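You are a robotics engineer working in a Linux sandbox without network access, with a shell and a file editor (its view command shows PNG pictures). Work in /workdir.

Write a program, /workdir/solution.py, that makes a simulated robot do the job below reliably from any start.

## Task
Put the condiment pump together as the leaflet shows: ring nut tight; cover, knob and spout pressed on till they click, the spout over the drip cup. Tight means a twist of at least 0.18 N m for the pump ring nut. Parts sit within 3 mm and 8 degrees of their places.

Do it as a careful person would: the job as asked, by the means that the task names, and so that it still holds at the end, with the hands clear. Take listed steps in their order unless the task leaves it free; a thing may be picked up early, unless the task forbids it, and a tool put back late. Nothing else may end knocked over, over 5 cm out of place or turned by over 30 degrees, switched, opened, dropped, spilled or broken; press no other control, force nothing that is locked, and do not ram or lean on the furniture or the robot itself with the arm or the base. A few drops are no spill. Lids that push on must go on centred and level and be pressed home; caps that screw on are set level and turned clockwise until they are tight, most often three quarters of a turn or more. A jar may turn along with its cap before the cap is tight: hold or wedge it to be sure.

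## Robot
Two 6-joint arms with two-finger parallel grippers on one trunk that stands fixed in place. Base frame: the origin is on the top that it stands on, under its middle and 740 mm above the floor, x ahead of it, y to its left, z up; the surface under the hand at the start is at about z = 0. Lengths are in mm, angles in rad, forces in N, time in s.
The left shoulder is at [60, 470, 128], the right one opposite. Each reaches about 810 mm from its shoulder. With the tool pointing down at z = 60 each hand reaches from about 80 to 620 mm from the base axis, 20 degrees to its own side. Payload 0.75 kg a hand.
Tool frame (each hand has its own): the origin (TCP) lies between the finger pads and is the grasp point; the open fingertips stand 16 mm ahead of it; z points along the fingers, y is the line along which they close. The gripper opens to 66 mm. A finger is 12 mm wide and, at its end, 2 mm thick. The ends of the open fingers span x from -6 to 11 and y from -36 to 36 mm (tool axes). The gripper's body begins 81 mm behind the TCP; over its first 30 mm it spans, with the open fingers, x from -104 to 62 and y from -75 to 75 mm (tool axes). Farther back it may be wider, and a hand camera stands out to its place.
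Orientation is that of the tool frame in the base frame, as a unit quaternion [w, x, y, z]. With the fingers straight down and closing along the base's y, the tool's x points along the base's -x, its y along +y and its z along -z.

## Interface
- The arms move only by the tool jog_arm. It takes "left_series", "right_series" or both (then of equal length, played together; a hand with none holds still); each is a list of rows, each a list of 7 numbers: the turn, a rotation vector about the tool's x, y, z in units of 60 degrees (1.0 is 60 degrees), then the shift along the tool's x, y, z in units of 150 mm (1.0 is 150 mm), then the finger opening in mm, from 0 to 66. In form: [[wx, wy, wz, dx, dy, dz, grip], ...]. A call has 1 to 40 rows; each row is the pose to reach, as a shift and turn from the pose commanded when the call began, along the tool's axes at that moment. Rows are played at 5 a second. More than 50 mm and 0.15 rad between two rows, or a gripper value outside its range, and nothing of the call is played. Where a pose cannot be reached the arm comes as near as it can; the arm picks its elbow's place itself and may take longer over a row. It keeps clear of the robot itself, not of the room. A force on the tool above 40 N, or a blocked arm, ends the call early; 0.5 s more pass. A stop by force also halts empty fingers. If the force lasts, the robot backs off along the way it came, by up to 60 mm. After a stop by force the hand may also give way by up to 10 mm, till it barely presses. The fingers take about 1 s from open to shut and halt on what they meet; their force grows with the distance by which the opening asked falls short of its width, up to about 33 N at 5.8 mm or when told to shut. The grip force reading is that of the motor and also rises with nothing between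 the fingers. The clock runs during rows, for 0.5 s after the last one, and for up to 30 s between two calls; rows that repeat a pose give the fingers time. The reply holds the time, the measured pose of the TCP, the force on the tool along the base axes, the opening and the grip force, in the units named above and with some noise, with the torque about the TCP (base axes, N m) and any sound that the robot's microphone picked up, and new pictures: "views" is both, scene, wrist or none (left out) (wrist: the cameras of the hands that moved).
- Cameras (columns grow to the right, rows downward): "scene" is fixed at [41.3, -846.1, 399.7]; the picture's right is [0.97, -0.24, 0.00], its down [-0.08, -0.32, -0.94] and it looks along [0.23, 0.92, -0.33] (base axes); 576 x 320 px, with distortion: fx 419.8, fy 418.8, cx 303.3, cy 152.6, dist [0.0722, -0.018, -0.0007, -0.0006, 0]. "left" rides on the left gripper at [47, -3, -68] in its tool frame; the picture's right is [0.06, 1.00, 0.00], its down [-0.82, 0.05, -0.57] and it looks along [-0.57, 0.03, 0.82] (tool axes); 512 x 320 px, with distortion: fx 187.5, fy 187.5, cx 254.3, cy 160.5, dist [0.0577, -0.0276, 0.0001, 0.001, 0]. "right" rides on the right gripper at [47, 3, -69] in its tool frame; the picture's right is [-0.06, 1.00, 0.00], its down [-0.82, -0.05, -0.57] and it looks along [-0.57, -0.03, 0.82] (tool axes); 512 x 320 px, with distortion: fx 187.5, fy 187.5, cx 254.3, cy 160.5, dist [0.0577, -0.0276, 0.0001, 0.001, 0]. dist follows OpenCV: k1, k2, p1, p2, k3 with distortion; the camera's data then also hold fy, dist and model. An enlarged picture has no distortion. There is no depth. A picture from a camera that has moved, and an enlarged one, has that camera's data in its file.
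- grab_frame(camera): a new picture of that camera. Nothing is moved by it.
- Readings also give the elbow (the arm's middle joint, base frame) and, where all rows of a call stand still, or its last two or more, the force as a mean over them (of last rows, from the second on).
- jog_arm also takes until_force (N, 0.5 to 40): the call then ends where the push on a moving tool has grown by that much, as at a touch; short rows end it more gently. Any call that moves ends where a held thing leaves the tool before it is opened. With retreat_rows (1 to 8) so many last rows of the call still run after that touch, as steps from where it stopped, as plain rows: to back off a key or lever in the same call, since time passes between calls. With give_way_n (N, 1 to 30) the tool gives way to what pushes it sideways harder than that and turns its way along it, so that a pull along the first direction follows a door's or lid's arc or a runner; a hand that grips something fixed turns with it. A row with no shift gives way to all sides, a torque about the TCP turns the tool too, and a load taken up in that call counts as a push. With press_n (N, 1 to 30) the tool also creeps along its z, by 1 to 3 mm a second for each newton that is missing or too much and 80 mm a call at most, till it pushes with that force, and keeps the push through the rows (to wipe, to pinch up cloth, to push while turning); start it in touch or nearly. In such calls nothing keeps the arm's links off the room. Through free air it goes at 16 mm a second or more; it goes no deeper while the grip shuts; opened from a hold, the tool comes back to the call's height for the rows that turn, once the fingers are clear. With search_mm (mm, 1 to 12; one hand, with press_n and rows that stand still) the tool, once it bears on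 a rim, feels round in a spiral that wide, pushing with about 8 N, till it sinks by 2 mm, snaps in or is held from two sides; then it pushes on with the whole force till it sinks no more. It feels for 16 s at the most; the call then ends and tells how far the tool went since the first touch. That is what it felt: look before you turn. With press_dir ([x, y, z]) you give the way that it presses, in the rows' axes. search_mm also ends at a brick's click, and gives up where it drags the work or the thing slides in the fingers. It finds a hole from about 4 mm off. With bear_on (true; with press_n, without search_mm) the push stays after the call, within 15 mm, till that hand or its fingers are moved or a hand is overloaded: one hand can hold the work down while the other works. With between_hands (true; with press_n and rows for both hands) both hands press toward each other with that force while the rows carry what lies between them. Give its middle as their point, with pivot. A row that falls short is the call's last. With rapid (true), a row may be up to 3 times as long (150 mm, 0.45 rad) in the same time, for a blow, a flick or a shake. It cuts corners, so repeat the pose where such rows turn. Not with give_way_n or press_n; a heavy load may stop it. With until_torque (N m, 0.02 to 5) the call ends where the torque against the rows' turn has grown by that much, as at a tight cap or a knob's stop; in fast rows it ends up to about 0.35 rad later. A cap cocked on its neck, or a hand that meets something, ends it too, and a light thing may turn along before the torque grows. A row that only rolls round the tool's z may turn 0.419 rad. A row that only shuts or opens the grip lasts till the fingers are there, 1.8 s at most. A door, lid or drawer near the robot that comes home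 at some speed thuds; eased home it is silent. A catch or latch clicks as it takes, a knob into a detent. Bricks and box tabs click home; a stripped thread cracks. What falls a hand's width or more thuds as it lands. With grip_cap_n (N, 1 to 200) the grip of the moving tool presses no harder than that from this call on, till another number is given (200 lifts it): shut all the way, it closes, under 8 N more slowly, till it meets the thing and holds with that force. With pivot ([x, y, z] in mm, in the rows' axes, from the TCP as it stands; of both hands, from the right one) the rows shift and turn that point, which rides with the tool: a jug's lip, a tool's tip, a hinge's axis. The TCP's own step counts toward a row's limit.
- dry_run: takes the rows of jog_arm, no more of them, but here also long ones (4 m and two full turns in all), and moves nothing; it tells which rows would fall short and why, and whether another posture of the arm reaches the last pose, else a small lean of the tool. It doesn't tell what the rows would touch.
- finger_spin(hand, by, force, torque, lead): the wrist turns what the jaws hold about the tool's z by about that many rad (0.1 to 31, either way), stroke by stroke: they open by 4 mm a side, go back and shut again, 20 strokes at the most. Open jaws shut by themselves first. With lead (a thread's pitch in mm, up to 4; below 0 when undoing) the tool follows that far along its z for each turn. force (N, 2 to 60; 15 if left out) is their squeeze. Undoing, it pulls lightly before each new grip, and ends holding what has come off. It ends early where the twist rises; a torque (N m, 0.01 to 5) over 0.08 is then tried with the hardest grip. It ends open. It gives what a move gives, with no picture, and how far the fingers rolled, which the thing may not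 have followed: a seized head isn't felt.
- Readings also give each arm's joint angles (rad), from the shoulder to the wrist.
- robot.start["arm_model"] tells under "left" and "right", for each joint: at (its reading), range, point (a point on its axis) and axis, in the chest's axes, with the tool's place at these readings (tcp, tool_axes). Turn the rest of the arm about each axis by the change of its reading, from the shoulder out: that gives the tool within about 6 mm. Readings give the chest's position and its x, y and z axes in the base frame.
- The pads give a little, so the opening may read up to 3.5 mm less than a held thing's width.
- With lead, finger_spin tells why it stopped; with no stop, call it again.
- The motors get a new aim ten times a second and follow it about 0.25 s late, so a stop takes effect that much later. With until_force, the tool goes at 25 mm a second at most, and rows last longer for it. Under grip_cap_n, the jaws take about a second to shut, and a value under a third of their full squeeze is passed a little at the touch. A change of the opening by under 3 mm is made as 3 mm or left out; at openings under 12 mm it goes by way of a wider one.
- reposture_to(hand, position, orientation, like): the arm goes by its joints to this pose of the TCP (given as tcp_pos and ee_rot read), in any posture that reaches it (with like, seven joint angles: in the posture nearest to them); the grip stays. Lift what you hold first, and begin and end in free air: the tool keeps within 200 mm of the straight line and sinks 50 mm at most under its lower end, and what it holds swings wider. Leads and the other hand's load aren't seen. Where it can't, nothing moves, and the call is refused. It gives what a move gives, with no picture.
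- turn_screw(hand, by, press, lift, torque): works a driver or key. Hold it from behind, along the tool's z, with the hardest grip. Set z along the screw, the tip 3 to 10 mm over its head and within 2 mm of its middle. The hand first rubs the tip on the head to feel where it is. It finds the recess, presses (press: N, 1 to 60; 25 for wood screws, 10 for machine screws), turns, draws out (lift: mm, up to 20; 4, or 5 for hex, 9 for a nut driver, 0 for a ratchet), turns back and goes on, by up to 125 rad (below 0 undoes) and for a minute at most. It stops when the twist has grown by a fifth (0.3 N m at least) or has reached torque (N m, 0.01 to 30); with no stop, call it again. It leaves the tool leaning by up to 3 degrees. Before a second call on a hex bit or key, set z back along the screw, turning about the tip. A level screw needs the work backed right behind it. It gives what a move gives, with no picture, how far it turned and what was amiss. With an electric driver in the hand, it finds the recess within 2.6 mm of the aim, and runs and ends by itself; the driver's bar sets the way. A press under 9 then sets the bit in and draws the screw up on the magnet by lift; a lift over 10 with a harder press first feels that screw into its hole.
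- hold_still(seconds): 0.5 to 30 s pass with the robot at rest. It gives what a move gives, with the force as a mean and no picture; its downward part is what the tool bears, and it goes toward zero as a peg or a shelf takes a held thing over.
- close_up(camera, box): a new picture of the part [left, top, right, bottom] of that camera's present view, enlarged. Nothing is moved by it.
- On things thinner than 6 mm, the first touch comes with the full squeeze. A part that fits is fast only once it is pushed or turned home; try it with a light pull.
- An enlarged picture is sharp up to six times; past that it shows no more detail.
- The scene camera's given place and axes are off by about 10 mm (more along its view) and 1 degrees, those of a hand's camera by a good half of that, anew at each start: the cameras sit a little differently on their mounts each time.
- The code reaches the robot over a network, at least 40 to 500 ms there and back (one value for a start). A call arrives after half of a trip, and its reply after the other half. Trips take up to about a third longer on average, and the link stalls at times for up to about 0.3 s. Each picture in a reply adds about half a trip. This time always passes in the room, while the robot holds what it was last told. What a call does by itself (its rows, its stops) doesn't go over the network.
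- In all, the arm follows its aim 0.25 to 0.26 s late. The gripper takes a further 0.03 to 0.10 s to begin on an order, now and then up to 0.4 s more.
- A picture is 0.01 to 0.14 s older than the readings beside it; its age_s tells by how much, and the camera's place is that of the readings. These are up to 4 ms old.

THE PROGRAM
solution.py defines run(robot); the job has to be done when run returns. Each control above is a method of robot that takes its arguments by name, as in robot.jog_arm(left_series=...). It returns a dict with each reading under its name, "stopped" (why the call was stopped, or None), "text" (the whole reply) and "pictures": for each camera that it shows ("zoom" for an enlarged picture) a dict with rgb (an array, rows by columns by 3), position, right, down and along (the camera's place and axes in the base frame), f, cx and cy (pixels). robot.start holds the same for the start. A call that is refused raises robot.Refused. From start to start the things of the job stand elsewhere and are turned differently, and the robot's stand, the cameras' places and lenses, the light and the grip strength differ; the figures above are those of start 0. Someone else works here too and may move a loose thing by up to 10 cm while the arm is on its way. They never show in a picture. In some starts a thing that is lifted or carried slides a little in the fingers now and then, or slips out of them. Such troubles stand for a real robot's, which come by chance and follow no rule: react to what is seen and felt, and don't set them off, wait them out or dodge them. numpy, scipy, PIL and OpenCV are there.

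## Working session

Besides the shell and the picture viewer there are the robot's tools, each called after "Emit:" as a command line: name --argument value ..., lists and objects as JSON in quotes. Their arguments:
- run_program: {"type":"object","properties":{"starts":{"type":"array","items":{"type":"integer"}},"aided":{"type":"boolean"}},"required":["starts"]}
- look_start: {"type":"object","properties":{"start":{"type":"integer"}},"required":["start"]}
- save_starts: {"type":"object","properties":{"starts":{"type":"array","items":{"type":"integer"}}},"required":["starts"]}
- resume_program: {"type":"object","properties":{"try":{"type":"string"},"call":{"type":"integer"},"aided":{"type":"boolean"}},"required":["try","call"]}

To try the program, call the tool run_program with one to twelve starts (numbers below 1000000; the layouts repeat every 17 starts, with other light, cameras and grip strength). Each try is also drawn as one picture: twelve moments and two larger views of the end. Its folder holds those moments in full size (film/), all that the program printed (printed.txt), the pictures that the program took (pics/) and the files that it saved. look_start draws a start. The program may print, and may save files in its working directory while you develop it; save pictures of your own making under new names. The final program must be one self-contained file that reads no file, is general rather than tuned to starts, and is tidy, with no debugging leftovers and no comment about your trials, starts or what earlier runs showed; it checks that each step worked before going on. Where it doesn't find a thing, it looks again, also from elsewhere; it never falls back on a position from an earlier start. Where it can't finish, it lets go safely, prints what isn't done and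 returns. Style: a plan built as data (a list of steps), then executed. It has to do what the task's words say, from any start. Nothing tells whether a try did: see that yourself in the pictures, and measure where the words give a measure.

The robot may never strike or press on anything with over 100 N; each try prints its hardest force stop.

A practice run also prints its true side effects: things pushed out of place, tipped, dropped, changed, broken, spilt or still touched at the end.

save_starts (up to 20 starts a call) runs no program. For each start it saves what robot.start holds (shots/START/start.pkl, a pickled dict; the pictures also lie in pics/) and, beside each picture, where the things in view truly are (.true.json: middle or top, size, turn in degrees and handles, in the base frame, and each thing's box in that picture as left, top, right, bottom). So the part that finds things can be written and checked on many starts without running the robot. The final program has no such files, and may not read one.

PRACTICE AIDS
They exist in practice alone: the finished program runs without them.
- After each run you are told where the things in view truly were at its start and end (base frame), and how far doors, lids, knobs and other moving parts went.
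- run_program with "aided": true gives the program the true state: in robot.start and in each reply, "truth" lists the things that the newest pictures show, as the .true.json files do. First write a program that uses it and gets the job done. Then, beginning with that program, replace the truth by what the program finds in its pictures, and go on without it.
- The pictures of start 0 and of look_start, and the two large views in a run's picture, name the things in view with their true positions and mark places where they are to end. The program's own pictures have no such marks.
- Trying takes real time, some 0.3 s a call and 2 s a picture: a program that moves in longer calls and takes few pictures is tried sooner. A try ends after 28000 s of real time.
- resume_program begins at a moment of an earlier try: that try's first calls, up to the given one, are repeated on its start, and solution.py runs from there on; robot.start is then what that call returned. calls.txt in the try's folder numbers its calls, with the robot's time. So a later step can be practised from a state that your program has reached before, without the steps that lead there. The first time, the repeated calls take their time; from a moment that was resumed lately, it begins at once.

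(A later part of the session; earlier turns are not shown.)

```bash
cd /workdir; cat src/p4_bench.py; cat src/dev.py
```

```text
# ---------------------------------------------------------------- the bench: things, room to move, looking

class Thing(Frame):
    def __init__(self, belief, name, solids):
        super().__init__(belief)
        self.name, self.solids, self.found = name, solids, False
        self.surface = np.vstack([solid.surface() for solid in solids])
        self.middle = (self.surface.max(0) + self.surface.min(0)) / 2
        self.radius = norm(self.surface - self.middle, axis=1).max()

    @property
    def cloud(self):
        return moved(self.pose, self.surface)

    @property
    def centre(self):
        return moved(self.pose, self.middle)

    @property
    def carrier(self):
        """The lowest of the things that this one is mounted on."""
        return self.parent.carrier if isinstance(self.parent, Thing) else self

    def hides(self, eye, points):
        """Which of the points this thing hides from an eye, all in the room's axes."""
        sight, offset = unit(eye - points), self.centre - points
        depth = (sight * offset).sum(1)
        near = (norm(offset, axis=1) ** 2 - depth ** 2 < self.radius ** 2) & (depth > -self.radius)
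        hidden = np.zeros(len(points), bool)
        if near.any():
            hidden[near] = ~unhidden(self.solids, *(moved(inv(self.pose), part) for part in (eye, points[near])))
        return hidden


POLE = np.vstack([circle(75 if height < 100 else 50, height, 24)[0] for height in range(0, 700, 15)])
ARM_FOOT = np.vstack([circle(105 if height < 30 else 70, height, 36)[0] for height in range(0, 140, 12)])
LEAFLET = np.array([(0.33 * z, y, z) for y in range(-230, 231, 10) for z in range(0, 281, 10)])
UNKNOWN_HEIGHT = 130
GOOD_MATCH, SURE_MATCH = 0.4, 0.62


def outward(arm, point):
    return heading(point[:2] - arm.origin[:2, 3])


class Bench:
    """The arms and the things, with the room that they leave."""

    def __init__(self, robot):
        self.robot, self.belief = robot, Belief()
        self.arms = [Arm(robot, self.belief, side) for side in ("left", "right")]
        self.things = {name: Thing(self.belief, name, solids) for name, solids in SOLIDS.items()}
        self.trays = [self.things["blue tray"], self.things["green tray"]]
        self.arms[0].other, self.arms[1].other = self.arms[::-1]
        self.surveyed, self.tried = False, []

    @property
    def known(self):
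        return [thing for thing in self.things.values() if thing.found and thing.carrier.found]

    def floor(self, points):
        """Height of the table or the tray under each point."""
        height = np.zeros(len(points))
        for tray in self.trays:
            if tray.found:
                height[(np.abs(moved(inv(tray.pose), points)[:, :2]) < TRAY.half).all(1)] = TRAY_FLOOR
        return height

    @property
    def far_edge(self):
        return max(tray.pose[0, 3] for tray in self.trays) + TRAY.half[0] + 3

    def fixtures(self):
        """Points on the camera pole, the arms' feet and the leaflet, which stands behind the trays."""
        clouds = [POLE] + [ARM_FOOT + arm.origin[:3, 3] * (1, 1, 0) for arm in self.arms]
        if all(tray.found for tray in self.trays):
            clouds.append(LEAFLET + (self.far_edge, np.mean([tray.pose[1, 3] for tray in self.trays]), 0))
        return np.vstack(clouds)

    def obstacles(self, *leaving_out):
        return np.vstack([self.fixtures()] + [thing.cloud for thing in self.known if thing not in leaving_out])

    @staticmethod
    def arm_cloud(arm, joints):
        elbow, wrist = (moved(arm.shoulder.pose, link[:3, 3]) for link in link_poses(joints)[2:4])
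        forearm = steps_along(elbow, wrist, 25)[:, None] + 35 * np.vstack([np.eye(3), -np.eye(3)])
        return np.vstack([moved(arm.tool_at(joints), hand_surface()), forearm.reshape(-1, 3)])

    def hand_room(self, tool, gap, obstacles):
        """Distance from the hand at this pose to the nearest obstacle or the floor."""
        corners = moved(tool, np.vstack([block.corners + shift for block, shift in hand_blocks(gap)]))
        room = (corners[:, 2] - (self.floor(corners) if self.surveyed else UNKNOWN_HEIGHT)).min()
        near = obstacles[((obstacles > corners.min(0) - 40) & (obstacles < corners.max(0) + 40)).all(1)]
        return min(room, clearance(tool, gap, near))

    def overhead(self, arm, joints):
        """The posture over another at which the hand and its load pass above all things, or nearly."""
        tool = arm.tool_at(joints)
        lowest = moved(tool, np.vstack([hand_surface()] + [moved(thing.local, thing.surface) for thing in [arm.held] if thing]))
        tops = [thing.cloud[:, 2].max() for thing in self.known if thing is not arm.held]
        for rise in np.arange(max(tops + [UNKNOWN_HEIGHT]) + 20 - lowest[:, 2].min(), 0, -20):
            higher = arm.joints_for(raised(tool, rise))
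            if higher is not None and np.abs(higher - joints).max() < 1.2:
                return higher
        return joints

    def route(self, arm, goal, caution=0):
        """Postures that lead an arm, and what it holds, to a goal with room to spare."""
        other = arm.other
        obstacles = np.vstack([self.obstacles(arm.held), self.arm_cloud(other, other.joints)])
        tree = cKDTree(obstacles)

        def room(joints):
            tool = arm.tool_at(joints)
            result = min(self.hand_room(tool, arm.gap, obstacles), own_room(joints) + 10 - 15 * caution)
            if arm.held:
                cloud = moved(tool @ arm.held.local, arm.held.surface[::3])
                result = min(result, cloud[:, 2].min() - TRAY_FLOOR, tree.query(cloud, distance_upper_bound=40)[0].min())
            return result

        def clear(path):
            postures = np.vstack([steps_along(a, b, 0.04, 1, 200) for a, b in zip(path, path[1:])])
            from_ends = [norm(postures - end, axis=1) for end in (path[0], path[-1])]
            needed = np.minimum(np.minimum(*[spare - 3 + 60 * away for spare, away in zip(at_ends, from_ends)]), 25)
            return all(room(postures[i]) > needed[i] for i in random.permutation(len(postures)))

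        random = np.random.default_rng(caution)
        overheads = [self.overhead(arm, joints) for joints in (arm.joints, goal)]
        at_ends = room(arm.joints), room(goal)
        for attempt in range(300):
            boldness = min(attempt / 30 + caution / 2, 1.5)
            vias = [end + boldness * random.normal((0, -0.3, 0.15, 0, 0.1, 0), (0.15, 0.15, 0.2, 0.1, 0.2, 0.1))
                    for end in overheads]
            path = [arm.joints, *np.clip(vias, *(arm.limits + (0.1, -0.1)).T), goal]
            if clear(path):
                return path[1:]
        raise Trouble(f"no free way for the {arm.side} arm")

    def travel(self, arm, goal):
        if goal is None:
            raise Trouble(f"the {arm.side} hand can't reach its aim")
        other = arm.other
        if not other.held and cKDTree(self.arm_cloud(arm, goal)).query(self.arm_cloud(other, other.joints))[0].min() < 20:
            self.park(other)
        for caution in range(3):
            try:
                return arm.follow(self.route(arm, goal, caution))
            except FellShort:
                if np.abs(arm.joints - goal).max() < 0.12:
                    return
        raise Trouble(f"the {arm.side} arm does not get through")

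    def vantage(self, arm, target, azimuth, elevation, distance, obstacles=None, room=30):
        """A posture from which the camera sees a point, as nearly as may be in the given way."""
        other = arm.other
        obstacles = np.vstack([self.obstacles(arm.held), self.arm_cloud(other, other.joints) if obstacles is None
                               else obstacles])
        changes = product(range(-12, 13), range(-2, 5), range(-1, 5))
        for turn, rise, back in sorted(changes, key=lambda change: norm(np.multiply(change, (0.7, 1, 1)))):
            sight = pose(target, Z * (azimuth + turn * 15 * DEG)) @ DOWN @ turned(Y, elevation + (rise * 8 - 90) * DEG)
            tool = sight @ pose(-Z * distance * 1.15 ** back, Y * 20 * DEG) @ pose(-arm.camera.local[:3, 3])
            joints = arm.joints_for(tool)
            if joints is None or arm.slack(joints) < 0.06:
                continue
            if min(self.hand_room(tool, WIDE_OPEN, obstacles), own_room(joints) + 10) > room:
                return joints
        raise Trouble(f"no place for the {arm.side} camera")

    def visit(self, arm, point, turn=0, elevation=58, distance=290):
        self.travel(arm, self.vantage(arm, point, outward(arm, point) + turn * DEG, elevation * DEG, distance))

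    def park(self, arm):
        self.visit(arm, np.array([320, 0.65 * arm.origin[1, 3], 0]), 0, 70, 380)

    def photograph(self, arm, points=None, margin=12):
        """A picture from a hand's camera, enlarged round the points if some are given."""
        if points is None:
            return arm.picture(self.robot.grab_frame(camera=arm.side)["pictures"][arm.side])
        lens, seen = arm.lens, moved(inv(arm.camera.pose), points)
        seen = seen[lens.shows(seen, 0)]
        if not len(seen):
            return self.photograph(arm)
        pixels, scale = lens.project(seen), lens.focal[0] / np.median(seen[:, 2])
        share = ((np.ptp(pixels, axis=0) + 2 * margin * scale) / lens.size).max()
        half = lens.size / 2 * np.clip(max(share, 0.17 * scale), 1 / 6, 0.99)
        middle = np.clip((pixels.max(0) + pixels.min(0)) / 2, half, lens.size - half)
        frame = np.round(np.r_[middle - half, middle + half]).astype(int).tolist()
        return arm.picture(self.robot.close_up(camera=arm.side, box=frame)["pictures"]["zoom"])

    def in_sight(self, arm, points, leaving_out=None):
        """Which points neither a hand nor a known thing hides from an arm's camera."""
        eye = arm.camera.pose[:3, 3]
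        hidden = [thing.hides(eye, points) for thing in self.things.values()
                  if thing.found and thing is not leaving_out and (thing.carrier.found or thing.carrier is leaving_out)]
        for hand in self.arms:
            local_eye, local = (moved(inv(hand.tool.pose), part) for part in (eye, points))
            blocks = hand_blocks(hand.gap)[:2 if hand is arm else None]
            hidden += [block.hides(local_eye - shift, local - shift, 1.0) for block, shift in blocks]
        return ~np.any(hidden, axis=0)

    def visible_outline(self, arm, picture, thing, view):
        step = 5 * norm(moved(view, thing.middle)) / picture.focal[0]
        points, tangents = outline(thing.solids, inv(view)[:3, 3], step)
        shown = picture.shows(moved(view, points))
        shown[shown] = self.in_sight(arm, moved(arm.camera.pose @ view, points[shown]), thing)
        return points[shown], tangents[shown]

    def compare(self, arm, picture, thing, outline_of=None):
        """Match a thing in a picture near where it is believed to be."""
        return match(picture, inv(arm.camera.pose) @ thing.pose,
                     outline_of or partial(self.visible_outline, arm, picture, thing),
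                     thing.doubt(arm.camera) + spread(0.2, 0.2, 0.1, 0.1))

    def accept(self, arm, thing, found, coarseness=1):
        """Let a match move the belief; no picture counts as finer than a floor."""
        damping = inv(np.eye(6) + found.information @ spread(0.1, 0.1, 0.12, 0.15) * coarseness ** 2)
        self.belief.update(thing.slopes_from(arm.camera), damping @ found.information, damping @ found.pull)

    def register(self, arm, picture, thing, coarseness=1):
        """Whether a picture shows a thing about where it is believed to be; None if it is hidden."""
        found = self.compare(arm, picture, thing)
        if found is None:
            return None
        if found.quality < GOOD_MATCH:
            return False
        self.accept(arm, thing, found, coarseness)
        return True

    def calibrate_fingers(self, arm):
        """Find the camera's place on its hand from the edges of the fingers."""
        lines = Lines([edge * (1, side, 1) + Y * side * arm.gap / 2 for edge in FINGER_EDGES for side in (1, -1)])
        points, tangents = lines.edges(None, 1)
        picture = self.photograph(arm, moved(arm.tool.pose, points), 8)
        found = self.compare(arm, picture, arm.tool, lambda view: (points, tangents))
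        if found.quality > 0.6:
            self.accept(arm, arm.tool, found, 3)
# ---- development harness
import pickle, time, os, builtins
np.set_printoptions(suppress=True, precision=2, linewidth=170)
NAMES={'pump jar':'jar','pump barrel':'barrel','valve ball':'ball','pump spring':'spring','pump plunger':'plunger','portion collar':'collar','drip cup':'cup','pump cover':'cover','pump ring nut':'nut','pump knob':'knob','pump spout':'spout','green drying tray':'green tray','blue drying tray':'blue tray'}
class Dev:
    calls=0; truth={}; log=None; n=0; shots=[]; t0=time.time(); bench=None; tag=''
def note(*a):
    if Dev.log is None: Dev.log=open('log.txt','w')
    builtins.print(f'[{Dev.calls}]',*[f'{x:.2f}' if isinstance(x,float) else x for x in a],file=Dev.log,flush=True)
class Spy:
    def __init__(s,robot): s._r=robot; s.start=robot.start; s.Refused=robot.Refused; s._t(robot.start)
    def _t(s,r):
        for t in r.get('truth') or []:
            if t['name'] in NAMES: Dev.truth[NAMES[t['name']]]=dict(t,call=Dev.calls)
    def __getattr__(s,k):
        if k.startswith('_'): raise AttributeError(k)
        def f(**a):
            r=getattr(s._r,k)(**a); Dev.calls+=1; s._t(r); Dev.last=r
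            if r.get('stopped'): note('STOPPED',k,r['stopped'])
            snd=[l for l in r['text'].split('\n') if 'sound' in l.lower() or 'hear' in l.lower()]
            if snd: note('SOUND',snd)
            return r
        return f
def overlay(picture,sets,name,text=''):
    im=np.ascontiguousarray(np.clip(picture.rgb,0,255).astype(np.uint8)[...,::-1])
    for P,col in sets:
        for u in picture.project(P): cv2.circle(im,(int(u[0]*8),int(u[1]*8)),5,col,-1,cv2.LINE_AA,3)
    cv2.putText(im,text,(3,13),0,.45,(0,255,255),1)
    os.makedirs('ov',exist_ok=True); cv2.imwrite(f'ov/{name}.jpg',im,[1,88])
_compare=Bench.compare
def compare(self,arm,picture,thing,outline_of=None):
    t=time.time(); found=_compare(self,arm,picture,thing,outline_of); name=getattr(thing,'name','fingers')
    view=inv(arm.camera.pose)@thing.pose; vis=outline_of or partial(self.visible_outline,arm,picture,thing)
    if found is None: note('  match',arm.side[0],name,'hidden'); return None
    v2=view@twisted(found.twist); P=vis(v2)[0]; S=thing.doubt(arm.camera)+spread(.2,.2,.1,.1); Dev.n+=1
    note('  match',Dev.n,arm.side[0],name,'q',float(found.quality),'n',len(P),'tw',found.twist*[1,1,1,57.3,57.3,57.3],'chi',float(np.sqrt(found.twist@inv(S)@found.twist)),'t',time.time()-t)
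    overlay(picture,[(moved(view,P[::3]),(0,255,255)),(moved(v2,P),(0,0,255))],f'{Dev.n:04d}_{arm.side[0]}_{name.replace(" ","")}',f'{Dev.n} c{Dev.calls} {arm.side[0]} {name} q{found.quality:.2f}')
    return found
Bench.compare=compare
def off_truth(thing):
    t=Dev.truth.get(thing.name)
    if not t: return 'no truth'
    mid=thing.middle if thing.name not in('cover',) else thing.middle*(0,0,1)
    return f"est-truth {moved(thing.pose,mid)-t['centre']} truth {t['centre']} tilt {t['tilt']} yaw {t['yaw']} est tilt {angle_between(thing.pose[:3,2],Z)/DEG:.1f} yaw {heading(thing.pose[:3,0])/DEG+90:.1f} age {Dev.calls-t['call']}"
def show_arm(a):
    sd=np.sqrt(np.diag(a.tool.doubt(None)))
    note('arm',a.side,'off',a.linkage.offsets/DEG,'sag',a.linkage.sag/DEG,'mount',a.camera.local[:3,3],'sd',sd[:3],sd[3:]/DEG,'bias',a.friction.estimates[:,0]*1000,'play',a.friction.estimates[:,1])
import io,zlib
class _P(pickle.Pickler):
    def persistent_id(s,o): return 'robot' if isinstance(o,Spy) else None
    def reducer_override(s,o):
        if isinstance(o,Picture): return _pic,({k:v for k,v in o.__dict__.items() if k in('rgb','size','focal','middle','distortion')},)
        if isinstance(o,Solid):
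            for k,v in SOLIDS.items():
                for i,x in enumerate(v):
                    if x is o: return _solid,(k,i)
        return NotImplemented
def _solid(k,i): return SOLIDS[k][i]
def _pic(d):
    p=Picture.__new__(Picture); p.__dict__.update(d); p.maps={}; return p
def freeze(o):
    f=io.BytesIO(); _P(f).dump(o); return zlib.compress(f.getvalue(),1)
def thaw(b,robot=None):
    class U(pickle.Unpickler):
        def persistent_load(s,i): return robot
        def find_class(s,m,n): return globals()[n] if n in globals() and not m.startswith(('numpy','scipy','builtins')) else super().find_class(m,n)
    return U(io.BytesIO(zlib.decompress(b))).load()
_run=run
def guarded(f):
    def run(robot):
        import traceback
        try: f(Spy(robot))
        except Exception as e:
            note(traceback.format_exc()); print('EXC',repr(e)[:200])
        pickle.dump(Dev.moves,open('moves.pkl','wb')); print('end',Dev.calls,round(time.time()-Dev.t0))
    return run
def wrap(owner,name,after):
    f=owner[name] if isinstance(owner,dict) else getattr(owner,name)
    def g(*a,**k):
        r=f(*a,**k); after(r,*a,**k); return r
    owner.__setitem__(name,g) if isinstance(owner,dict) else setattr(owner,name,g)
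def _line(r,arm,tool,*a,**k):
    e=arm.tool.pose[:3,3]-tool[:3,3]; note('line',arm.side[0],'to',tool[:3,3].round(1),'err',e,'rot',twist_of(inv(tool)@arm.tool.pose)[3:]/DEG,'F',np.array(arm.reply[arm.side+'_contact_force']),'gap',arm.gap,'Tz',arm.reply[arm.side+'_wrist_torque'][2])
wrap(Arm,'line',_line)
wrap(Arm,'may_reach',lambda r,arm,tool: own_room(arm.joints_for(tool))<=15 and note('ASK',r,float(own_room(arm.joints_for(tool)))))
wrap(Arm,'grip',lambda r,arm,o,*a,**k: note('grip',arm.side[0],float(o),'->',arm.gap,arm.reply[arm.side+'_gripper_force']))
wrap(Bench,'travel',lambda r,b,arm,goal: note('travel',arm.side[0],arm.tool.pose[:3,3].round(0),'q',arm.joints,'err',((arm.joints-goal)*1000).round(0)))
wrap(globals(),'examine',lambda r,b,arm,th,fallen: note('EXAMINE',th.name,float(r),th.found,off_truth(th)))
wrap(Arm,'push',lambda r,arm,f,p,*a: note('push',arm.side[0],np.round(f,1),'tcp',arm.tool.pose[:3,3],'F',np.array(arm.reply[arm.side+'_mean force']),'T',np.array(arm.reply[arm.side+'_wrist_torque']),'lag',((arm.commanded-arm.joints)*1000).round(0)))
Dev.moves=[]
_follow=Arm.follow
def follow(self,path,speed=30,free=True,**o):
    q0,c0,est=self.joints,self.commanded,self.friction.estimates.copy(); r=_follow(self,path,speed,free,**o)
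    Dev.moves.append(dict(side=self.side,q0=q0,c0=c0,path=np.array([p for p in path if p is not None]),q1=self.joints,c1=self.commanded,est=est,speed=speed,free=free,call=Dev.calls,t=self.reply['time_s'])); return r
Arm.follow=follow
def in_hand(r,b,thing,hold,*a):
    note('INHAND',thing.name,hold.arm.side,'tilt',angle_between(hold.arm.tool.pose[:3,2],-Z)/DEG,'merit',hold.merit,'spot',moved(thing.local,hold.grip.point),'turn',twist_of(thing.local@hold.grasp)[3:]/DEG,'gap',hold.arm.gap)
wrap(globals(),'pick_up',in_hand)
wrap(globals(),'hand_over',lambda r,b,m: in_hand(r,b,m.taking.arm.held,m.taking))
_cmd=Arm.command
def command(self,c,**o):
    c0=self.commanded
    try: _cmd(self,c,**o)
    except Trouble:
        note('STOPTEXT',[l for l in self.reply['text'].split('\n') if not l.startswith(('left_','right_','chest','time'))],'from',c0,'to',c[-1],'at',self.joints,'own',min(own_room(q) for q in c))
        Dev.stops.append(dict(side=self.side,c0=c0,c=np.array(c),at=self.joints,text=self.reply['text'],opening=self.opening,other=[self.reply[s+'_joint angles'] for s in('left','right')])); pickle.dump(Dev.stops,open('stops.pkl','wb'))
        raise
    finally:
        if 'until_torque' in o: note('STROKE T',np.array(self.reply[self.side+'_wrist_torque']),'F',np.array(self.reply[self.side+'_contact_force']),'gap',self.gap,'q',self.joints)
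Arm.command=command; Dev.stops=[]
wrap(globals(),'nipple_support',lambda r,*a: note('NIPPLE',int(r.argmax()*3),float(r.max()),'second',float(np.roll(r,-r.argmax())[5:-5].max())))
def key(r): return str(r.get('time_s'))
def save(b,tag):
    open(f'state_{tag}.pkl','wb').write(freeze((b,Dev.calls,Dev.truth))); note('SAVED',tag,Dev.calls); open('states.txt','a').write(f'{tag} {Dev.calls} {key(Dev.last)}\n')
def load(robot):
    """bench of the run named in /workdir/resume.txt if this is a resumed run"""
    if robot.start['time_s']<1: return None,None
    import glob
    if robot.start.get('time_s') is None: note(robot.start.keys())
    pos=np.array(robot.start['left_tcp_pos']+robot.start['right_tcp_pos']) if 'left_tcp_pos' in robot.start else None
    opts=[]
    for line in open('/workdir/resume.txt'):
        run,tag=line.split(); b=thaw(open(f'/workdir/runs/{run}/state_{tag}.pkl','rb').read(),robot)[0]
        opts.append((sum(norm(np.subtract(a.reply[a.side+'_tcp_pos'],robot.start[a.side+'_tcp_pos'])) for a in b.arms),run,tag))
    _,run,tag=min(opts); note('LOAD',min(opts))
    b,Dev.calls,tr=thaw(open(f'/workdir/runs/{run}/state_{tag}.pkl','rb').read(),robot); Dev.truth={**tr,**Dev.truth}
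    for a in b.arms: a.__dict__.setdefault('wrench',np.zeros(6))
    return b,tag
import sys,types
_m=types.ModuleType('soldev'); sys.modules['soldev']=_m
for _k,_v in list(globals().items()):
    if isinstance(_v,(type,types.FunctionType)) and getattr(_v,'__module__',None)==__name__: _v.__module__='soldev'; setattr(_m,_k,_v)
```

```bash
cd /workdir; cat src/p6_grasp.py
```

```text
# ---------------------------------------------------------------- choosing a hold

@dataclass(frozen=True)
class Grip:
    """Where a thing is taken: its width and height there, the spot on the pads and the spare opening.

    The piece that is gripped may stand so far along the thing's x, or lie level along it.
    """
    width: float
    height: float
    spot: tuple = (2.5, 0, 10)
    spare: float = 10
    along: float = 0
    level: bool = False

    @property
    def opening(self):
        return self.width + self.spare

    @property
    def point(self):
        return X * self.along + Z * self.height

    def grasp(self, tilt, yaw):
        """The tool's pose in the thing's axes; with a positive tilt the camera is underneath."""
        site = pose(self.point, Y * np.pi / 2 * self.level)
        return site @ turned(Z, yaw * DEG) @ DOWN @ turned(Y, -tilt * DEG) @ pose(np.negative(self.spot))


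TIPS = (3.5, 0, 12.5)
GRIPS = {
    "cover": [Grip(37.8, 24)],
    "barrel": [Grip(37, 112.5), Grip(37, 113, TIPS)],
    "ball": [Grip(14, 7, spot, 8) for spot in (TIPS, (1, 0, 13.5), (6, 0, 13.5))],
    "spring": [Grip(19.3, 32)],
    "plunger": [Grip(12, 72)],
    "nut": [Grip(50.5, 14)],
    "collar": [Grip(25, 11), Grip(25, 11, TIPS)],
    "knob": [Grip(39.8, 19)],
    "cup": [Grip(41, 22)],
    "spout": [Grip(18.7, 16, spare=7), Grip(18.7, 21, TIPS, 7)],
}
HANDLES = {
    "barrel": [Grip(28.8, 55)],
    "spring": [Grip(19.3, 12, TIPS)],
    "plunger": [Grip(20.5, 15, TIPS)],
    "nut": [Grip(50.5, 7)],
    "cup": [Grip(41, 9)],
    "spout": [Grip(9.2, 52.7, TIPS, along=36, level=True), Grip(9.2, 37, TIPS, along=55.7)],
}
TILTS = range(-170, 181, 10)
LIFT, BACK = 55, 45


@dataclass
class Station:
    """A pose at which a thing is taken or let go, and the height of its way up."""
    pose: np.ndarray
    obstacles: np.ndarray
    lift: float = LIFT


@dataclass
class Hold:
    merit: float
    arm: Arm
    grip: Grip
    grasp: np.ndarray


def suppleness(arm, tools):
    """How well an arm can move among some tool poses; below zero where it can't."""
    postures = []
    for tool in tools:
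        postures.append(arm.joints_for(tool))
        if postures[-1] is None or np.abs(postures[-1] - postures[0]).max() > 1.2:
            return -1
    slack = min(min(arm.slack(joints), 0.15 + own_room(joints) / 180) for joints in postures)
    twisted_wrist = 0.5 * abs(postures[0][3]) + 0.2 * abs(postures[0][5])
    return 3 + 8 * min(slack, 0.4) - twisted_wrist if slack > 0.04 else -1


def ease(bench, arm, thing, station, grip, grasp):
    """How well an arm can come to a station and leave it, with the thing and without."""
    tool, gap = station.pose @ grasp, grip.opening
    supple = suppleness(arm, [tool, raised(tool, station.lift), backed(tool, BACK)]) if tool[2, 2] < -0.15 else -1
    if supple < 0:
        return -1
    everything = np.vstack([station.obstacles, moved(station.pose, thing.surface)])
    passes = [(backed(tool, distance), everything, distance / 40) for distance in range(0, BACK, 11)]
    passes += [(raised(tool, height), station.obstacles, 1) for height in np.arange(12, station.lift + 1, 14)]
    room = 40
    for passing, obstacles, error in passes:
        room = min(room, bench.hand_room(passing, gap, obstacles) - error)
        if room < 0.5:
            return -1
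    lean = abs(angle_between(tool[:3, 2], -Z) / DEG - 28)
    tried = sum(norm((tool - earlier) * (40, 40, 40, 1)) < 20 for earlier in bench.tried)
    return max(supple + 4 * np.tanh(room / 2.5) - 0.025 * lean - 1.5 * tried, 0.1)


def holds(bench, thing, station, grips, tilts=TILTS):
    """The best hold of each kind at a station; within a kind only a round thing's spin differs."""
    options, best = [], {}
    for arm, grip, tilt, yaw in product(bench.arms, grips, tilts, range(0, 360, 15)):
        grasp = grip.grasp(tilt, yaw)
        merit = ease(bench, arm, thing, station, grip, grasp)
        if merit > 0:
            kind = arm, grip, tilt * (thing.name != "ball"), yaw * (thing.name in KEYED)
            options.append((Hold(merit - 0.3 * (grip is not grips[0]), arm, grip, grasp), kind))
    for hold, kind in sorted(options, key=lambda option: -option[0].merit):
        if kind not in best and hold.arm.may_reach(station.pose @ hold.grasp):
            best[kind] = hold
    return best


def best_of(options):
    return max(options, key=lambda option: option.merit, default=None)


def joint_merit(*merits):
    return 0.7 * min(merits) + 0.3 * np.mean(merits)


def direct_hold(takings, leavings):
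    """The hold to take a thing with so that the same hand can leave it."""
    return best_of(replace(taking, merit=joint_merit(taking.merit, leavings[kind].merit))
                   for kind, taking in takings.items() if kind in leavings)


def random_turns(count):
    return [pose(turn=turn) for turn in Rotation.random(count, 0).as_rotvec()]


def spins(thing):
    """Turns of a thing that leave it as it was."""
    if thing.name == "ball":
        return [pose(thing.middle) @ turn @ pose(-thing.middle) for turn in random_turns(1500)]
    return yaws(360 if thing.name in KEYED else 15)


def best_spin(bench, thing, hold, station, turns):
    """How well a held thing can be left at a station, and its turn about its own axis for that."""
    return max(((ease(bench, hold.arm, thing, station, hold.grip, spin @ inv(thing.local)), spin) for spin in turns),
               key=lambda option: option[0])


# ---------------------------------------------------------------- picking up, putting down

SEIZING = np.diag(np.square([0.7, 1.5, 0.7, 1.5 * DEG, 1.2 * DEG, 1.5 * DEG]))
SLIDING = np.diag(np.square([1, 0.07, 1, 0.1 * DEG, 2 * DEG, 0.1 * DEG]))


def loosen(thing, covariance):
    """Allow for a held thing's having shifted, in the pads' axes; a round thing's own spin doesn't count."""
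    to_own = adjoint(inv(thing.local) @ pose(Grip.spot))
    middle, tilting = adjoint(pose(thing.middle)), {"ball": 0, "spring": 0.4}.get(thing.name, 1)
    kept = middle @ np.diag([1, 1, 1, tilting, tilting, thing.name in KEYED]) @ inv(middle) @ to_own
    thing.loosen(kept @ covariance @ kept.T)


def miss(actual, meant):
    """Sideways distance, height and turn of a pose off another."""
    shift = actual[:3, 3] - meant[:3, 3]
    return norm(shift[:2]), shift[2], norm(twist_of(inv(meant) @ actual)[3:])


def sight(bench, arm, thing):
    return bench.register(arm, bench.photograph(arm, thing.cloud), thing)


def seize(bench, thing, hold):
    """Bring a hand to a thing by eye and close it."""
    arm, hold.arm.hold = hold.arm, hold
    bench.tried.append(thing.pose @ hold.grasp)
    arm.grip(hold.grip.opening)
    bench.travel(arm, arm.joints_for(backed(thing.pose @ hold.grasp, BACK)))
    if sight(bench, arm, thing) is False:
        raise Trouble(f"the {thing.name} has moved")
    for distance, within in (*[(22, 1.6)] * 3, *[(0, 0.9)] * 4, *[(0, 1.5)] * 4):
        aim = backed(thing.pose @ hold.grasp, distance)
        if norm(aim[:3, 3] - arm.tool.pose[:3, 3]) > within:
            arm.line(aim)
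            if sight(bench, arm, thing) is False:
                raise Trouble(f"the {thing.name} has moved")
    arm.grip(0)
    if not hold_is_on(hold):
        raise Trouble(f"the fingers closed to {arm.gap:.0f} mm on the {thing.name}")


def hold_is_on(hold):
    return -4.5 < hold.arm.gap - hold.grip.width < 2.5


def take_along(bench, thing, hold):
    """From now on a thing rides in a hand, whose pads have put it midway between them."""
    thing.attach(hold.arm.tool)
    hold.arm.held = thing
    loosen(thing, SEIZING)
    middle = moved(thing.local, hold.grip.point)
    thing.observe(thing.parent, np.r_[Y, np.cross(middle, Y)] @ adjoint(thing.local), -middle[1], 0.3)
    sight(bench, hold.arm, thing)


def pick_up(bench, thing, hold, lift=LIFT):
    arm = hold.arm
    seize(bench, thing, hold)
    take_along(bench, thing, hold)
    for height in (12, 18, lift - 30):
        arm.line(raised(arm.tool.pose, height), free=False)
    loosen(thing, SLIDING)
    sight(bench, arm, thing)


def let_go(arm):
    """Open a hand and back it off."""
    arm.relax()
    arm.held = None
    arm.grip(arm.hold.grip.opening)
    for distance in (15, BACK - 15):
        arm.line(backed(arm.tool.pose, distance), free=False)


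def upright_turns(thing, station):
    """Turns of a thing about the vertical through its middle, in its own axes."""
    pivot = inv(station.pose) @ pose(moved(station.pose, thing.middle * (1, 1, station.pose[2, 2] < 0.9)))
    return [pivot @ yaw @ inv(pivot) for yaw in yaws(15)]


def put_down(bench, arm, station):
    thing = arm.held
    merit, spin = best_spin(bench, thing, arm.hold, station, upright_turns(thing, station))
    if merit < 0:
        raise Trouble(f"the {thing.name} can't be put down")
    bench.travel(arm, arm.joints_for(raised(station.pose, LIFT) @ spin @ inv(thing.local)))
    loosen(thing, SLIDING)
    sight(bench, arm, thing)
    for height in (8, 3, -1.5):
        arm.line(raised(station.pose, height) @ spin @ inv(thing.local), 5, False)
    suppose(thing, station.pose @ spin, 6 if thing.name == "spout" else 0.2)
    let_go(arm)


# ---------------------------------------------------------------- passing a thing from one arm to the other

def free_stations(bench, thing, rest=np.eye(4)):
    """Places where a thing can rest, well away from other things, the trays' rims and the arms' feet."""
    obstacles = bench.obstacles(thing)
    places = ground_grid((320, 0), 400, 25)
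    places = places[(places[:, 0] > 150) & (places[:, 0] < bench.far_edge - 30)]
    places[:, 2] = bench.floor(places)
    room = cKDTree(obstacles[:, :2]).query(places[:, :2])[0] - norm(moved(rest, thing.surface)[:, :2], axis=1).max()
    from_feet = np.min([norm((places - arm.origin[:3, 3])[:, :2], axis=1) for arm in bench.arms], axis=0)
    return [Station(pose(place) @ rest, obstacles) for place in places[(room > 15) & (from_feet > 220)]]


def set_aside(bench, arm):
    """Put what a hand holds on a free place near its tray: upright, but the spout on its side."""
    thing, tray = arm.held, bench.trays[bench.arms.index(arm)]
    turns = [turned(X, side * 100 * DEG) for side in (1, -1)] if thing.name == "spout" else [np.eye(4)]
    stations = [station for turn in turns for station in free_stations(bench, thing, resting(thing, turn))]
    for station in sorted(stations, key=lambda station: miss(station.pose, tray.pose)[0]):
        if best_spin(bench, thing, arm.hold, station, upright_turns(thing, station))[0] > 4:
            return put_down(bench, arm, station)
    raise Trouble(f"there is no place for the {thing.name}")


@dataclass
class Relay:
    """One arm takes a thing and stands it where the other can get it."""
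    merit: float
    hold: Hold
    station: Station


def best_relay(bench, thing, takings, leavings):
    options = []
    for station in free_stations(bench, thing):
        if max(norm(station.pose[:3, 3] - arm.origin[:3, 3]) for arm in bench.arms) < 740:
            there = holds(bench, thing, station, GRIPS[thing.name][:1], (20, 35, 40, 50))
            first, second = direct_hold(takings, there), direct_hold(there, leavings)
            if first and second:
                options.append(Relay(joint_merit(first.merit, second.merit), first, station))
    return best_of(options)


@dataclass
class Meeting:
    """One arm holds a thing up in a pose, and the other takes it there."""
    merit: float
    hold: Hold
    pose: np.ndarray
    taking: Hold


def room_between(thing, giving, grip, grasp):
    """Room between two hands at a thing, as one comes and the other goes."""
    room, gaps = 40, (giving.grip.opening, grip.opening)
    for going, coming in ((0, 0), (0, 12), (12, 0), (0, 28), (28, 0)):
        tools = backed(giving.grasp, going), backed(grasp, coming)
        for i in (0, 1):
            room = min(room, clearance(tools[i], gaps[i], moved(tools[1 - i], hand_surface(gaps[1 - i], 8))),
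                       clearance(tools[i], gaps[i], thing.surface) + 3)
        if room < 4:
            return -1
    return room


def best_meeting(bench, thing, givings, leavings):
    pairs = []
    for giving in sorted(givings, key=lambda hold: -hold.merit)[:30]:
        others = sorted((hold for hold in leavings.values() if hold.arm is not giving.arm), key=lambda hold: -hold.merit)
        for leaving, spin in islice(product(others, yaws(360 if thing.name in KEYED else 30)), 72):
            room = room_between(thing, giving, leaving.grip, spin @ leaving.grasp)
            if room > 0:
                pairs.append((joint_merit(giving.merit, leaving.merit, 3 + min(room, 12) / 2), giving,
                              replace(leaving, grasp=spin @ leaving.grasp)))
    options = []
    turns = random_turns(1500)
    for merit, *pair in sorted(pairs, key=lambda entry: -entry[0])[:6]:
        for place, turn in product([(300, 0, 300), (360, 0, 300)], turns):
            meeting = pose(place) @ turn @ pose(-thing.middle)
            tools = [meeting @ hold.grasp for hold in pair]
            if max(tool[2, 2] for tool in tools) < 0.2:
                supple = min(suppleness(hold.arm, [tool, backed(tool, BACK)]) for hold, tool in zip(pair, tools))
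                if supple > 0 and all(bench.hand_room(tool, WIDE_OPEN, bench.obstacles(thing)) > 20 for tool in tools):
                    options.append(Meeting(joint_merit(merit, supple + 3), pair[0], meeting, pair[1]))
    return best_of(options)


def hand_over(bench, meeting):
    giver = meeting.hold.arm
    thing = giver.held
    bench.travel(giver, giver.joints_for(meeting.pose @ inv(thing.local)))
    loosen(thing, SLIDING)
    sight(bench, giver, thing)
    seize(bench, thing, meeting.taking)
    thing.attach(meeting.taking.arm.tool)
    meeting.taking.arm.held = thing
    let_go(giver)
    take_along(bench, thing, meeting.taking)
    sight(bench, giver, thing)
```

```bash
cd /workdir; cat src/p7_fit.py src/p8_finish.py
```

```text
# ---------------------------------------------------------------- putting a part on

@dataclass(frozen=True)
class Gate:
    """A point of a mate that a part must get past, and the height on the part that meets it."""
    mate: str
    point: tuple
    height: float = 0


@dataclass(frozen=True)
class Step:
    """A part goes through gates to its seat on a base; the hand lets go so far above that seat."""
    action: callable
    part: str
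    gates: tuple
    base: str
    seat: tuple
    drop: float = 0


HOVER = 14
EASY = 6
GROPING = np.vstack([np.zeros((3, 3)), circle(1.3, 0, 5)[0], circle(2.6, 0, 8)[0]])


class Fitting:
    """The work on one step, with an arm that works and one that watches."""

    def __init__(self, bench, step):
        self.bench, self.step = bench, step
        self.part, self.base, self.jar = (bench.things[name] for name in (step.part, step.base, "jar"))
        self.mates = [bench.things[name] for name in dict.fromkeys(gate.mate for gate in step.gates)]
        self.arm = bench.arms[0]

    @property
    def watcher(self):
        return self.arm.other

    def upright(self, point):
        """The part's pose when its foot is at a point."""
        result = self.jar.pose.copy()
        result[:3, 3] = point
        return result

    @property
    def seat(self):
        return self.upright(moved(self.base.pose, self.step.seat))

    def entry(self, gate):
        return self.upright(moved(self.bench.things[gate.mate].pose, gate.point) - Z * gate.height)

    @property
    def hover(self):
        return raised(self.entry(self.step.gates[0]), HOVER)

    @property
    def mouth(self):
        return moved(self.mates[0].pose, self.step.gates[0].point)

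    @property
    def station(self):
        end = raised(self.seat, self.step.drop)
        return Station(end, self.bench.obstacles(self.part), max(self.hover[2, 3] - end[2, 3], 30))

    @property
    def engaged(self):
        """Whether the part is in its gates or right over them."""
        aside, above, _ = miss(self.part.pose, self.hover)
        return aside < 6 and above < 8

    def tool_for(self, part_pose):
        return part_pose @ inv(self.part.local)

    def move(self, part_pose, speed=10, free=True):
        self.arm.line(self.tool_for(part_pose), speed, free)

    def look(self, slip=0.2):
        """Let both cameras see the part and its mates; gives the things that were seen."""
        if self.arm.held:
            loosen(self.part, slip ** 2 * SLIDING)
        points = np.vstack([mate.cloud for mate in self.mates])
        near = (points[:, 2] > self.mouth[2] - 30) & (norm(points - self.mouth, axis=1) < 65)
        seen = set()
        for arm in (self.watcher, self.arm):
            picture = self.bench.photograph(arm, np.vstack([points[near], self.part.cloud]))
            seen |= {thing for thing in (*self.mates, self.part) if self.bench.register(arm, picture, thing)}
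        return seen

    def keep_sight(self, slip=0.2):
        """Look, and search more widely for a part that has slid in the fingers."""
        if not any(self.part in self.look(allowance) for allowance in (slip, 3, 7)):
            raise Trouble(f"the {self.part.name} does not show in the hand")

    def post_watcher(self, tools):
        """Bring the idle arm to where it sees the place from the side."""
        bench, watcher = self.bench, self.watcher
        clouds = [bench.arm_cloud(self.arm, joints) for joints in
                  [self.arm.joints, *(self.arm.joints_for(tool) for tool in tools)] if joints is not None]
        watcher.grip(WIDE_OPEN)
        bench.travel(watcher, bench.vantage(watcher, self.mouth + 5 * Z, outward(watcher, self.mouth), 25 * DEG, 220,
                                            np.vstack(clouds)))
        self.check_jar()

    def check_jar(self):
        """See that the jar is where it was, or nearly; else find it anew."""
        for drift in (0.3, 4):
            self.jar.loosen(spread(drift, 0.1 * drift, 0.02 * drift, drift))
            if sight(self.bench, self.watcher, self.jar) is not False:
                return
        self.bench.park(self.arm)
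        revisit(self.bench, self.jar)
        raise Trouble("the jar has moved")

    def fetch(self):
        """Take up the part, if need be by way of the other arm."""
        bench, part, grips = self.bench, self.part, GRIPS[self.part.name]
        revisit(bench, part)
        source = Station(part.pose, bench.obstacles(part), max(LIFT, self.station.lift * self.engaged))
        takings = holds(bench, part, source, grips + HANDLES.get(part.name, []))
        leavings = holds(bench, part, self.station, grips)
        if not takings:
            raise Trouble(f"no hand can get at the {part.name}")
        direct = direct_hold(takings, leavings)
        to_beat = direct.merit + 0.7 if direct else 0
        if to_beat < min(EASY, best_of(takings.values()).merit):
            relay = best_relay(bench, part, takings, leavings) if part.name != "spout" else None
            if relay and relay.merit > to_beat:
                pick_up(bench, part, relay.hold, source.lift)
                put_down(bench, relay.hold.arm, relay.station)
                return self.fetch()
            meeting = best_meeting(bench, part, takings.values(), leavings)
            if meeting and meeting.merit > to_beat:
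                pick_up(bench, part, meeting.hold, source.lift)
                return hand_over(bench, meeting)
        if not direct:
            raise Trouble(f"no grasp takes the {part.name} to its place")
        pick_up(bench, part, direct, source.lift)

    def align(self):
        """Choose how the held part is to be turned on its seat; if there is no way, pass it on or put it down."""
        bench, part = self.bench, self.part
        self.arm = next(arm for arm in bench.arms if arm.held)
        merit, spin = best_spin(bench, part, self.arm.hold, self.station, spins(part))
        if merit > 0:
            return part.attach(self.arm.tool, inv(spin))
        leavings = holds(bench, part, self.station, GRIPS[part.name])
        meeting = best_meeting(bench, part, [replace(self.arm.hold, grasp=inv(part.local))], leavings)
        if meeting:
            hand_over(bench, meeting)
        else:
            set_aside(bench, self.arm)
        raise Trouble(f"the {part.name} had to be taken anew")

    def bring(self):
        """Bring the part to just over its first gate."""
        if not any(arm.held for arm in self.bench.arms):
            self.fetch()
        self.align()
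        self.post_watcher([self.tool_for(self.station.pose), self.tool_for(self.hover)])
        self.bench.travel(self.arm, self.arm.joints_for(self.tool_for(self.hover)))
        self.check_jar()
        self.keep_sight(3)
        self.move(raised(self.hover, -HOVER / 2))
        self.keep_sight(0.5)

    def steer(self, aim, within):
        for _ in range(8):
            aside, above, tilt = miss(self.part.pose, aim)
            if aside < within and abs(above) < 2 and tilt < 1 * DEG:
                return
            self.move(aim)

    def pass_gate(self, gate):
        """Lower the part past a gate; where it lands on the rim, lift it and try anew."""
        for offset in GROPING:
            self.steer(pose(offset + 4 * Z) @ self.entry(gate), 1.0)
            self.move(pose(offset - 6 * Z) @ self.entry(gate), 3, False)
            self.keep_sight()
            if miss(self.part.pose, self.entry(gate))[1] < -2.5:
                return
        raise Trouble(f"the {self.part.name} does not go past the {gate.mate}")

    def enter(self):
        """Lower the part through its gates to its station."""
        for gate in self.step.gates:
            self.pass_gate(gate)
        for _ in range(3):
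            if miss(self.part.pose, self.station.pose)[1] < 1.5:
                return
            self.move(self.station.pose, 5, False)
            self.keep_sight()

    def suppose_seated(self):
        self.part.put(self.base, inv(self.base.pose) @ self.seat, spread(1, 2.5, 1.5, 3 if self.part.name in KEYED else 0.01))

    def release(self):
        self.suppose_seated()
        let_go(self.arm)

    def confirm(self):
        """Check by eye that the part is on its seat."""
        self.suppose_seated()
        if self.part not in self.look():
            revisit(self.bench, self.part)
        aside, above, turn = miss(self.part.pose, self.seat)
        if self.part.name not in KEYED:
            turn = angle_between(self.part.pose[:3, 2], self.seat[:3, 2])
        if max(aside, abs(above)) > 2.3 or turn > 6 * DEG:
            raise Trouble(f"the {self.part.name} is not on its seat")
        self.part.attach(self.base)

    def recover(self):
        """After trouble: see whether the part is still held, and get the hands clear."""
        for arm in self.bench.arms:
            if arm.held:
                arm.grip(0)
                arm.relax()
                if hold_is_on(arm.hold):
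                    arm.line(raised(arm.tool.pose, max(self.hover[2, 3] - self.part.pose[2, 3], 0) * self.engaged), free=False)
                    continue
                arm.held = None
                if self.engaged:
                    self.suppose_seated()
                else:
                    self.part.put(None, pose(self.part.centre * (1, 1, 0)), EXACT)
                    self.part.found = False
            if arm.hold and self.bench.hand_room(arm.tool.pose, arm.gap, self.bench.obstacles()) < 12:
                let_go(arm)


# ---------------------------------------------------------------- the kinds of step

def set_in(fit):
    fit.bring()
    fit.enter()
    fit.release()
    fit.confirm()


def drop_in(fit):
    """Let a part fall down the barrel."""
    if fit.part.parent is fit.base:
        return
    fit.bring()
    if fit.station.pose[2, 3] < fit.mouth[2] - 5:
        fit.enter()
    else:
        fit.steer(fit.station.pose, 1.2)
        fit.keep_sight()
        if miss(fit.part.pose, fit.station.pose)[0] > 3:
            raise Trouble(f"the {fit.part.name} is not over the barrel")
    fit.release()


def press(arm, point, forces):
    """Press ever harder; whether something clicked home."""
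    for force in forces:
        if arm.heard("snap", "click"):
            return True
        arm.push(-Z * force, point)
    return arm.heard("snap", "click")


def press_on(fit):
    fit.bring()
    fit.arm.heard("snap", "click")
    fit.enter()
    if not press(fit.arm, fit.part.pose[:3, 3], (8, 12, 16, 20, 24, 28)):
        raise Trouble(f"the {fit.part.name} did not click")
    fit.release()
    fit.confirm()


PITCH = 3
TIGHT = 0.33


def swing(bench, nut):
    """The hold and the grasps of the most upright wide stroke round a nut, clockwise."""
    grip, station = replace(GRIPS[nut.name][0], spare=13), Station(pose(nut.pose[:3, 3]), bench.obstacles(nut), 12)
    options = []
    for arm, tilt, middle in product(bench.arms, (0, 6, 12, 18, 24, 30), (0, -20, 20)):
        grasps = [grip.grasp(tilt, outward(arm, nut.centre) / DEG + middle + yaw) for yaw in range(60, -61, -10)]
        worst = min(ease(bench, arm, nut, station, grip, grasp) for grasp in grasps[::2])
        if worst > 0:
            options.append((Hold(worst - 0.125 * tilt, arm, grip, grasps[0]), grasps))
    if not options:
        raise Trouble("no hand can turn the nut")
    return max(options, key=lambda option: option[0].merit)


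def stroke(fit):
    """Turn the gripped nut in short steps, pressing down so that the jar stays; whether it got tight."""
    arm, nut, left = fit.arm, fit.part, 120
    arm.push(-12 * Z, nut.centre)
    while left > 0:
        angle = min(left, 20 if miss(nut.pose, fit.seat)[1] > 1.2 else 6)
        left -= angle
        fit.move(pose(nut.pose[:3, 3], -Z * angle * DEG) @ pose(-nut.pose[:3, 3]) @ nut.pose, 20, False)
        if arm.heard("pop") and not press(arm, nut.centre, (16, 20, 24, 28)):
            raise Trouble("the cover has come off")
        if arm.reply[arm.side + "_wrist_torque"][2] > TIGHT:
            return True
    return False


def screw_tight(fit):
    bench, nut = fit.bench, fit.part
    hold, grasps = swing(bench, nut)
    arm = fit.arm = hold.arm
    fit.post_watcher([pose(nut.pose[:3, 3]) @ grasp for grasp in grasps[::3]])
    arm.hold = hold
    arm.grip(hold.grip.opening)
    bench.travel(arm, arm.joints_for(pose(nut.pose[:3, 3] + 12 * Z) @ grasps[0]))
    fit.check_jar()
    for _ in range(14):
        if nut not in fit.look():
            raise Trouble("the nut does not show")
        for _ in range(4):
            aside, above, _ = miss(arm.tool.pose, pose(nut.pose[:3, 3]) @ grasps[0])
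            if aside > 1 or abs(above) > 2:
                arm.line(pose(nut.pose[:3, 3]) @ grasps[0])
        arm.grip(0)
        if not hold_is_on(hold):
            raise Trouble("the fingers missed the nut")
        local, start = nut.local, arm.tool.pose
        nut.attach(arm.tool)
        try:
            tight = stroke(fit)
        finally:
            turn = wrapped(heading(start[:3, 1]) - heading(arm.tool.pose[:3, 1]))
            nut.put(fit.base, raised(local, -PITCH * turn / (2 * np.pi)), spread(0.3, 0.3, 0.2, 0.01))
            fit.jar.loosen(spread(2, 0, 0, 3))
        if tight:
            let_go(arm)
            return fit.confirm()
        arm.relax()
        arm.grip(hold.grip.opening)
        arm.follow([arm.joints_for(pose(nut.pose[:3, 3]) @ grasp) for grasp in grasps[::-1]], 20)
    raise Trouble("the nut does not get tight")


# ---------------------------------------------------------------- the plan

TIP, SHOULDER, MOUTH = (0, 0, 90), (0, 0, 79), (0, 0, 115)
PLAN = [
    Step(press_on, "cover", (Gate("jar", (0, 0, 112)),), "jar", (0, 0, 104)),
    Step(set_in, "barrel", (Gate("cover", (0, 0, 32.2)),), "cover", (0, 0, -72.8), drop=1.5),
    Step(drop_in, "ball", (Gate("barrel", MOUTH),), "barrel", (0, 0, 2.5), drop=112.5),
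    Step(drop_in, "spring", (Gate("barrel", MOUTH),), "barrel", (0, 0, 22), drop=73),
    Step(set_in, "plunger", (Gate("barrel", MOUTH),), "barrel", (0, 0, 77), drop=1),
    Step(set_in, "nut", (Gate("plunger", TIP, 21), Gate("plunger", SHOULDER, 21), Gate("barrel", MOUTH)),
         "barrel", (0, 0, 104), drop=0.5),
    Step(screw_tight, "nut", (Gate("plunger", TIP), Gate("cover", (0, 0, 32.2))), "barrel", (0, 0, 95)),
    Step(set_in, "collar", (Gate("plunger", TIP), Gate("plunger", SHOULDER)), "nut", (0, 0, 25), drop=1),
    Step(press_on, "knob", (Gate("plunger", TIP),), "plunger", (0, 0, 79.5)),
    Step(set_in, "cup", (Gate("jar", (*CUP_RING, 18)),), "jar", (*CUP_RING, 12), drop=0.5),
    Step(press_on, "spout", (Gate("cover", (*NIPPLE, 24.4)),), "cover", (*NIPPLE, 12.2)),
]
TRIES = 6


def carry_out(bench, step):
    fit = Fitting(bench, step)
    for _ in range(TRIES):
        try:
            return step.action(fit)
        except Trouble as trouble:
            print(f"{step.part}: {trouble}")
            with suppress(Trouble):
                fit.recover()
    raise Trouble(f"giving up on the {step.part}")


def leave(bench):
    """Put down what is still held, and take the hands away."""
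    for arm in bench.arms:
        try:
            if arm.held:
                set_aside(bench, arm)
            bench.park(arm)
        except Trouble as trouble:
            print(f"The {arm.side} arm stays where it is: {trouble}")


def run(robot):
    bench, to_do = Bench(robot), list(PLAN)
    try:
        survey(bench)
        while to_do:
            carry_out(bench, to_do[0])
            to_do.pop(0)
        print("The pump is together.")
    except Trouble as trouble:
        print(f"Stopped, {trouble}. Not done:", ", ".join(f"{step.action.__name__} {step.part}" for step in to_do))
    leave(bench)
```

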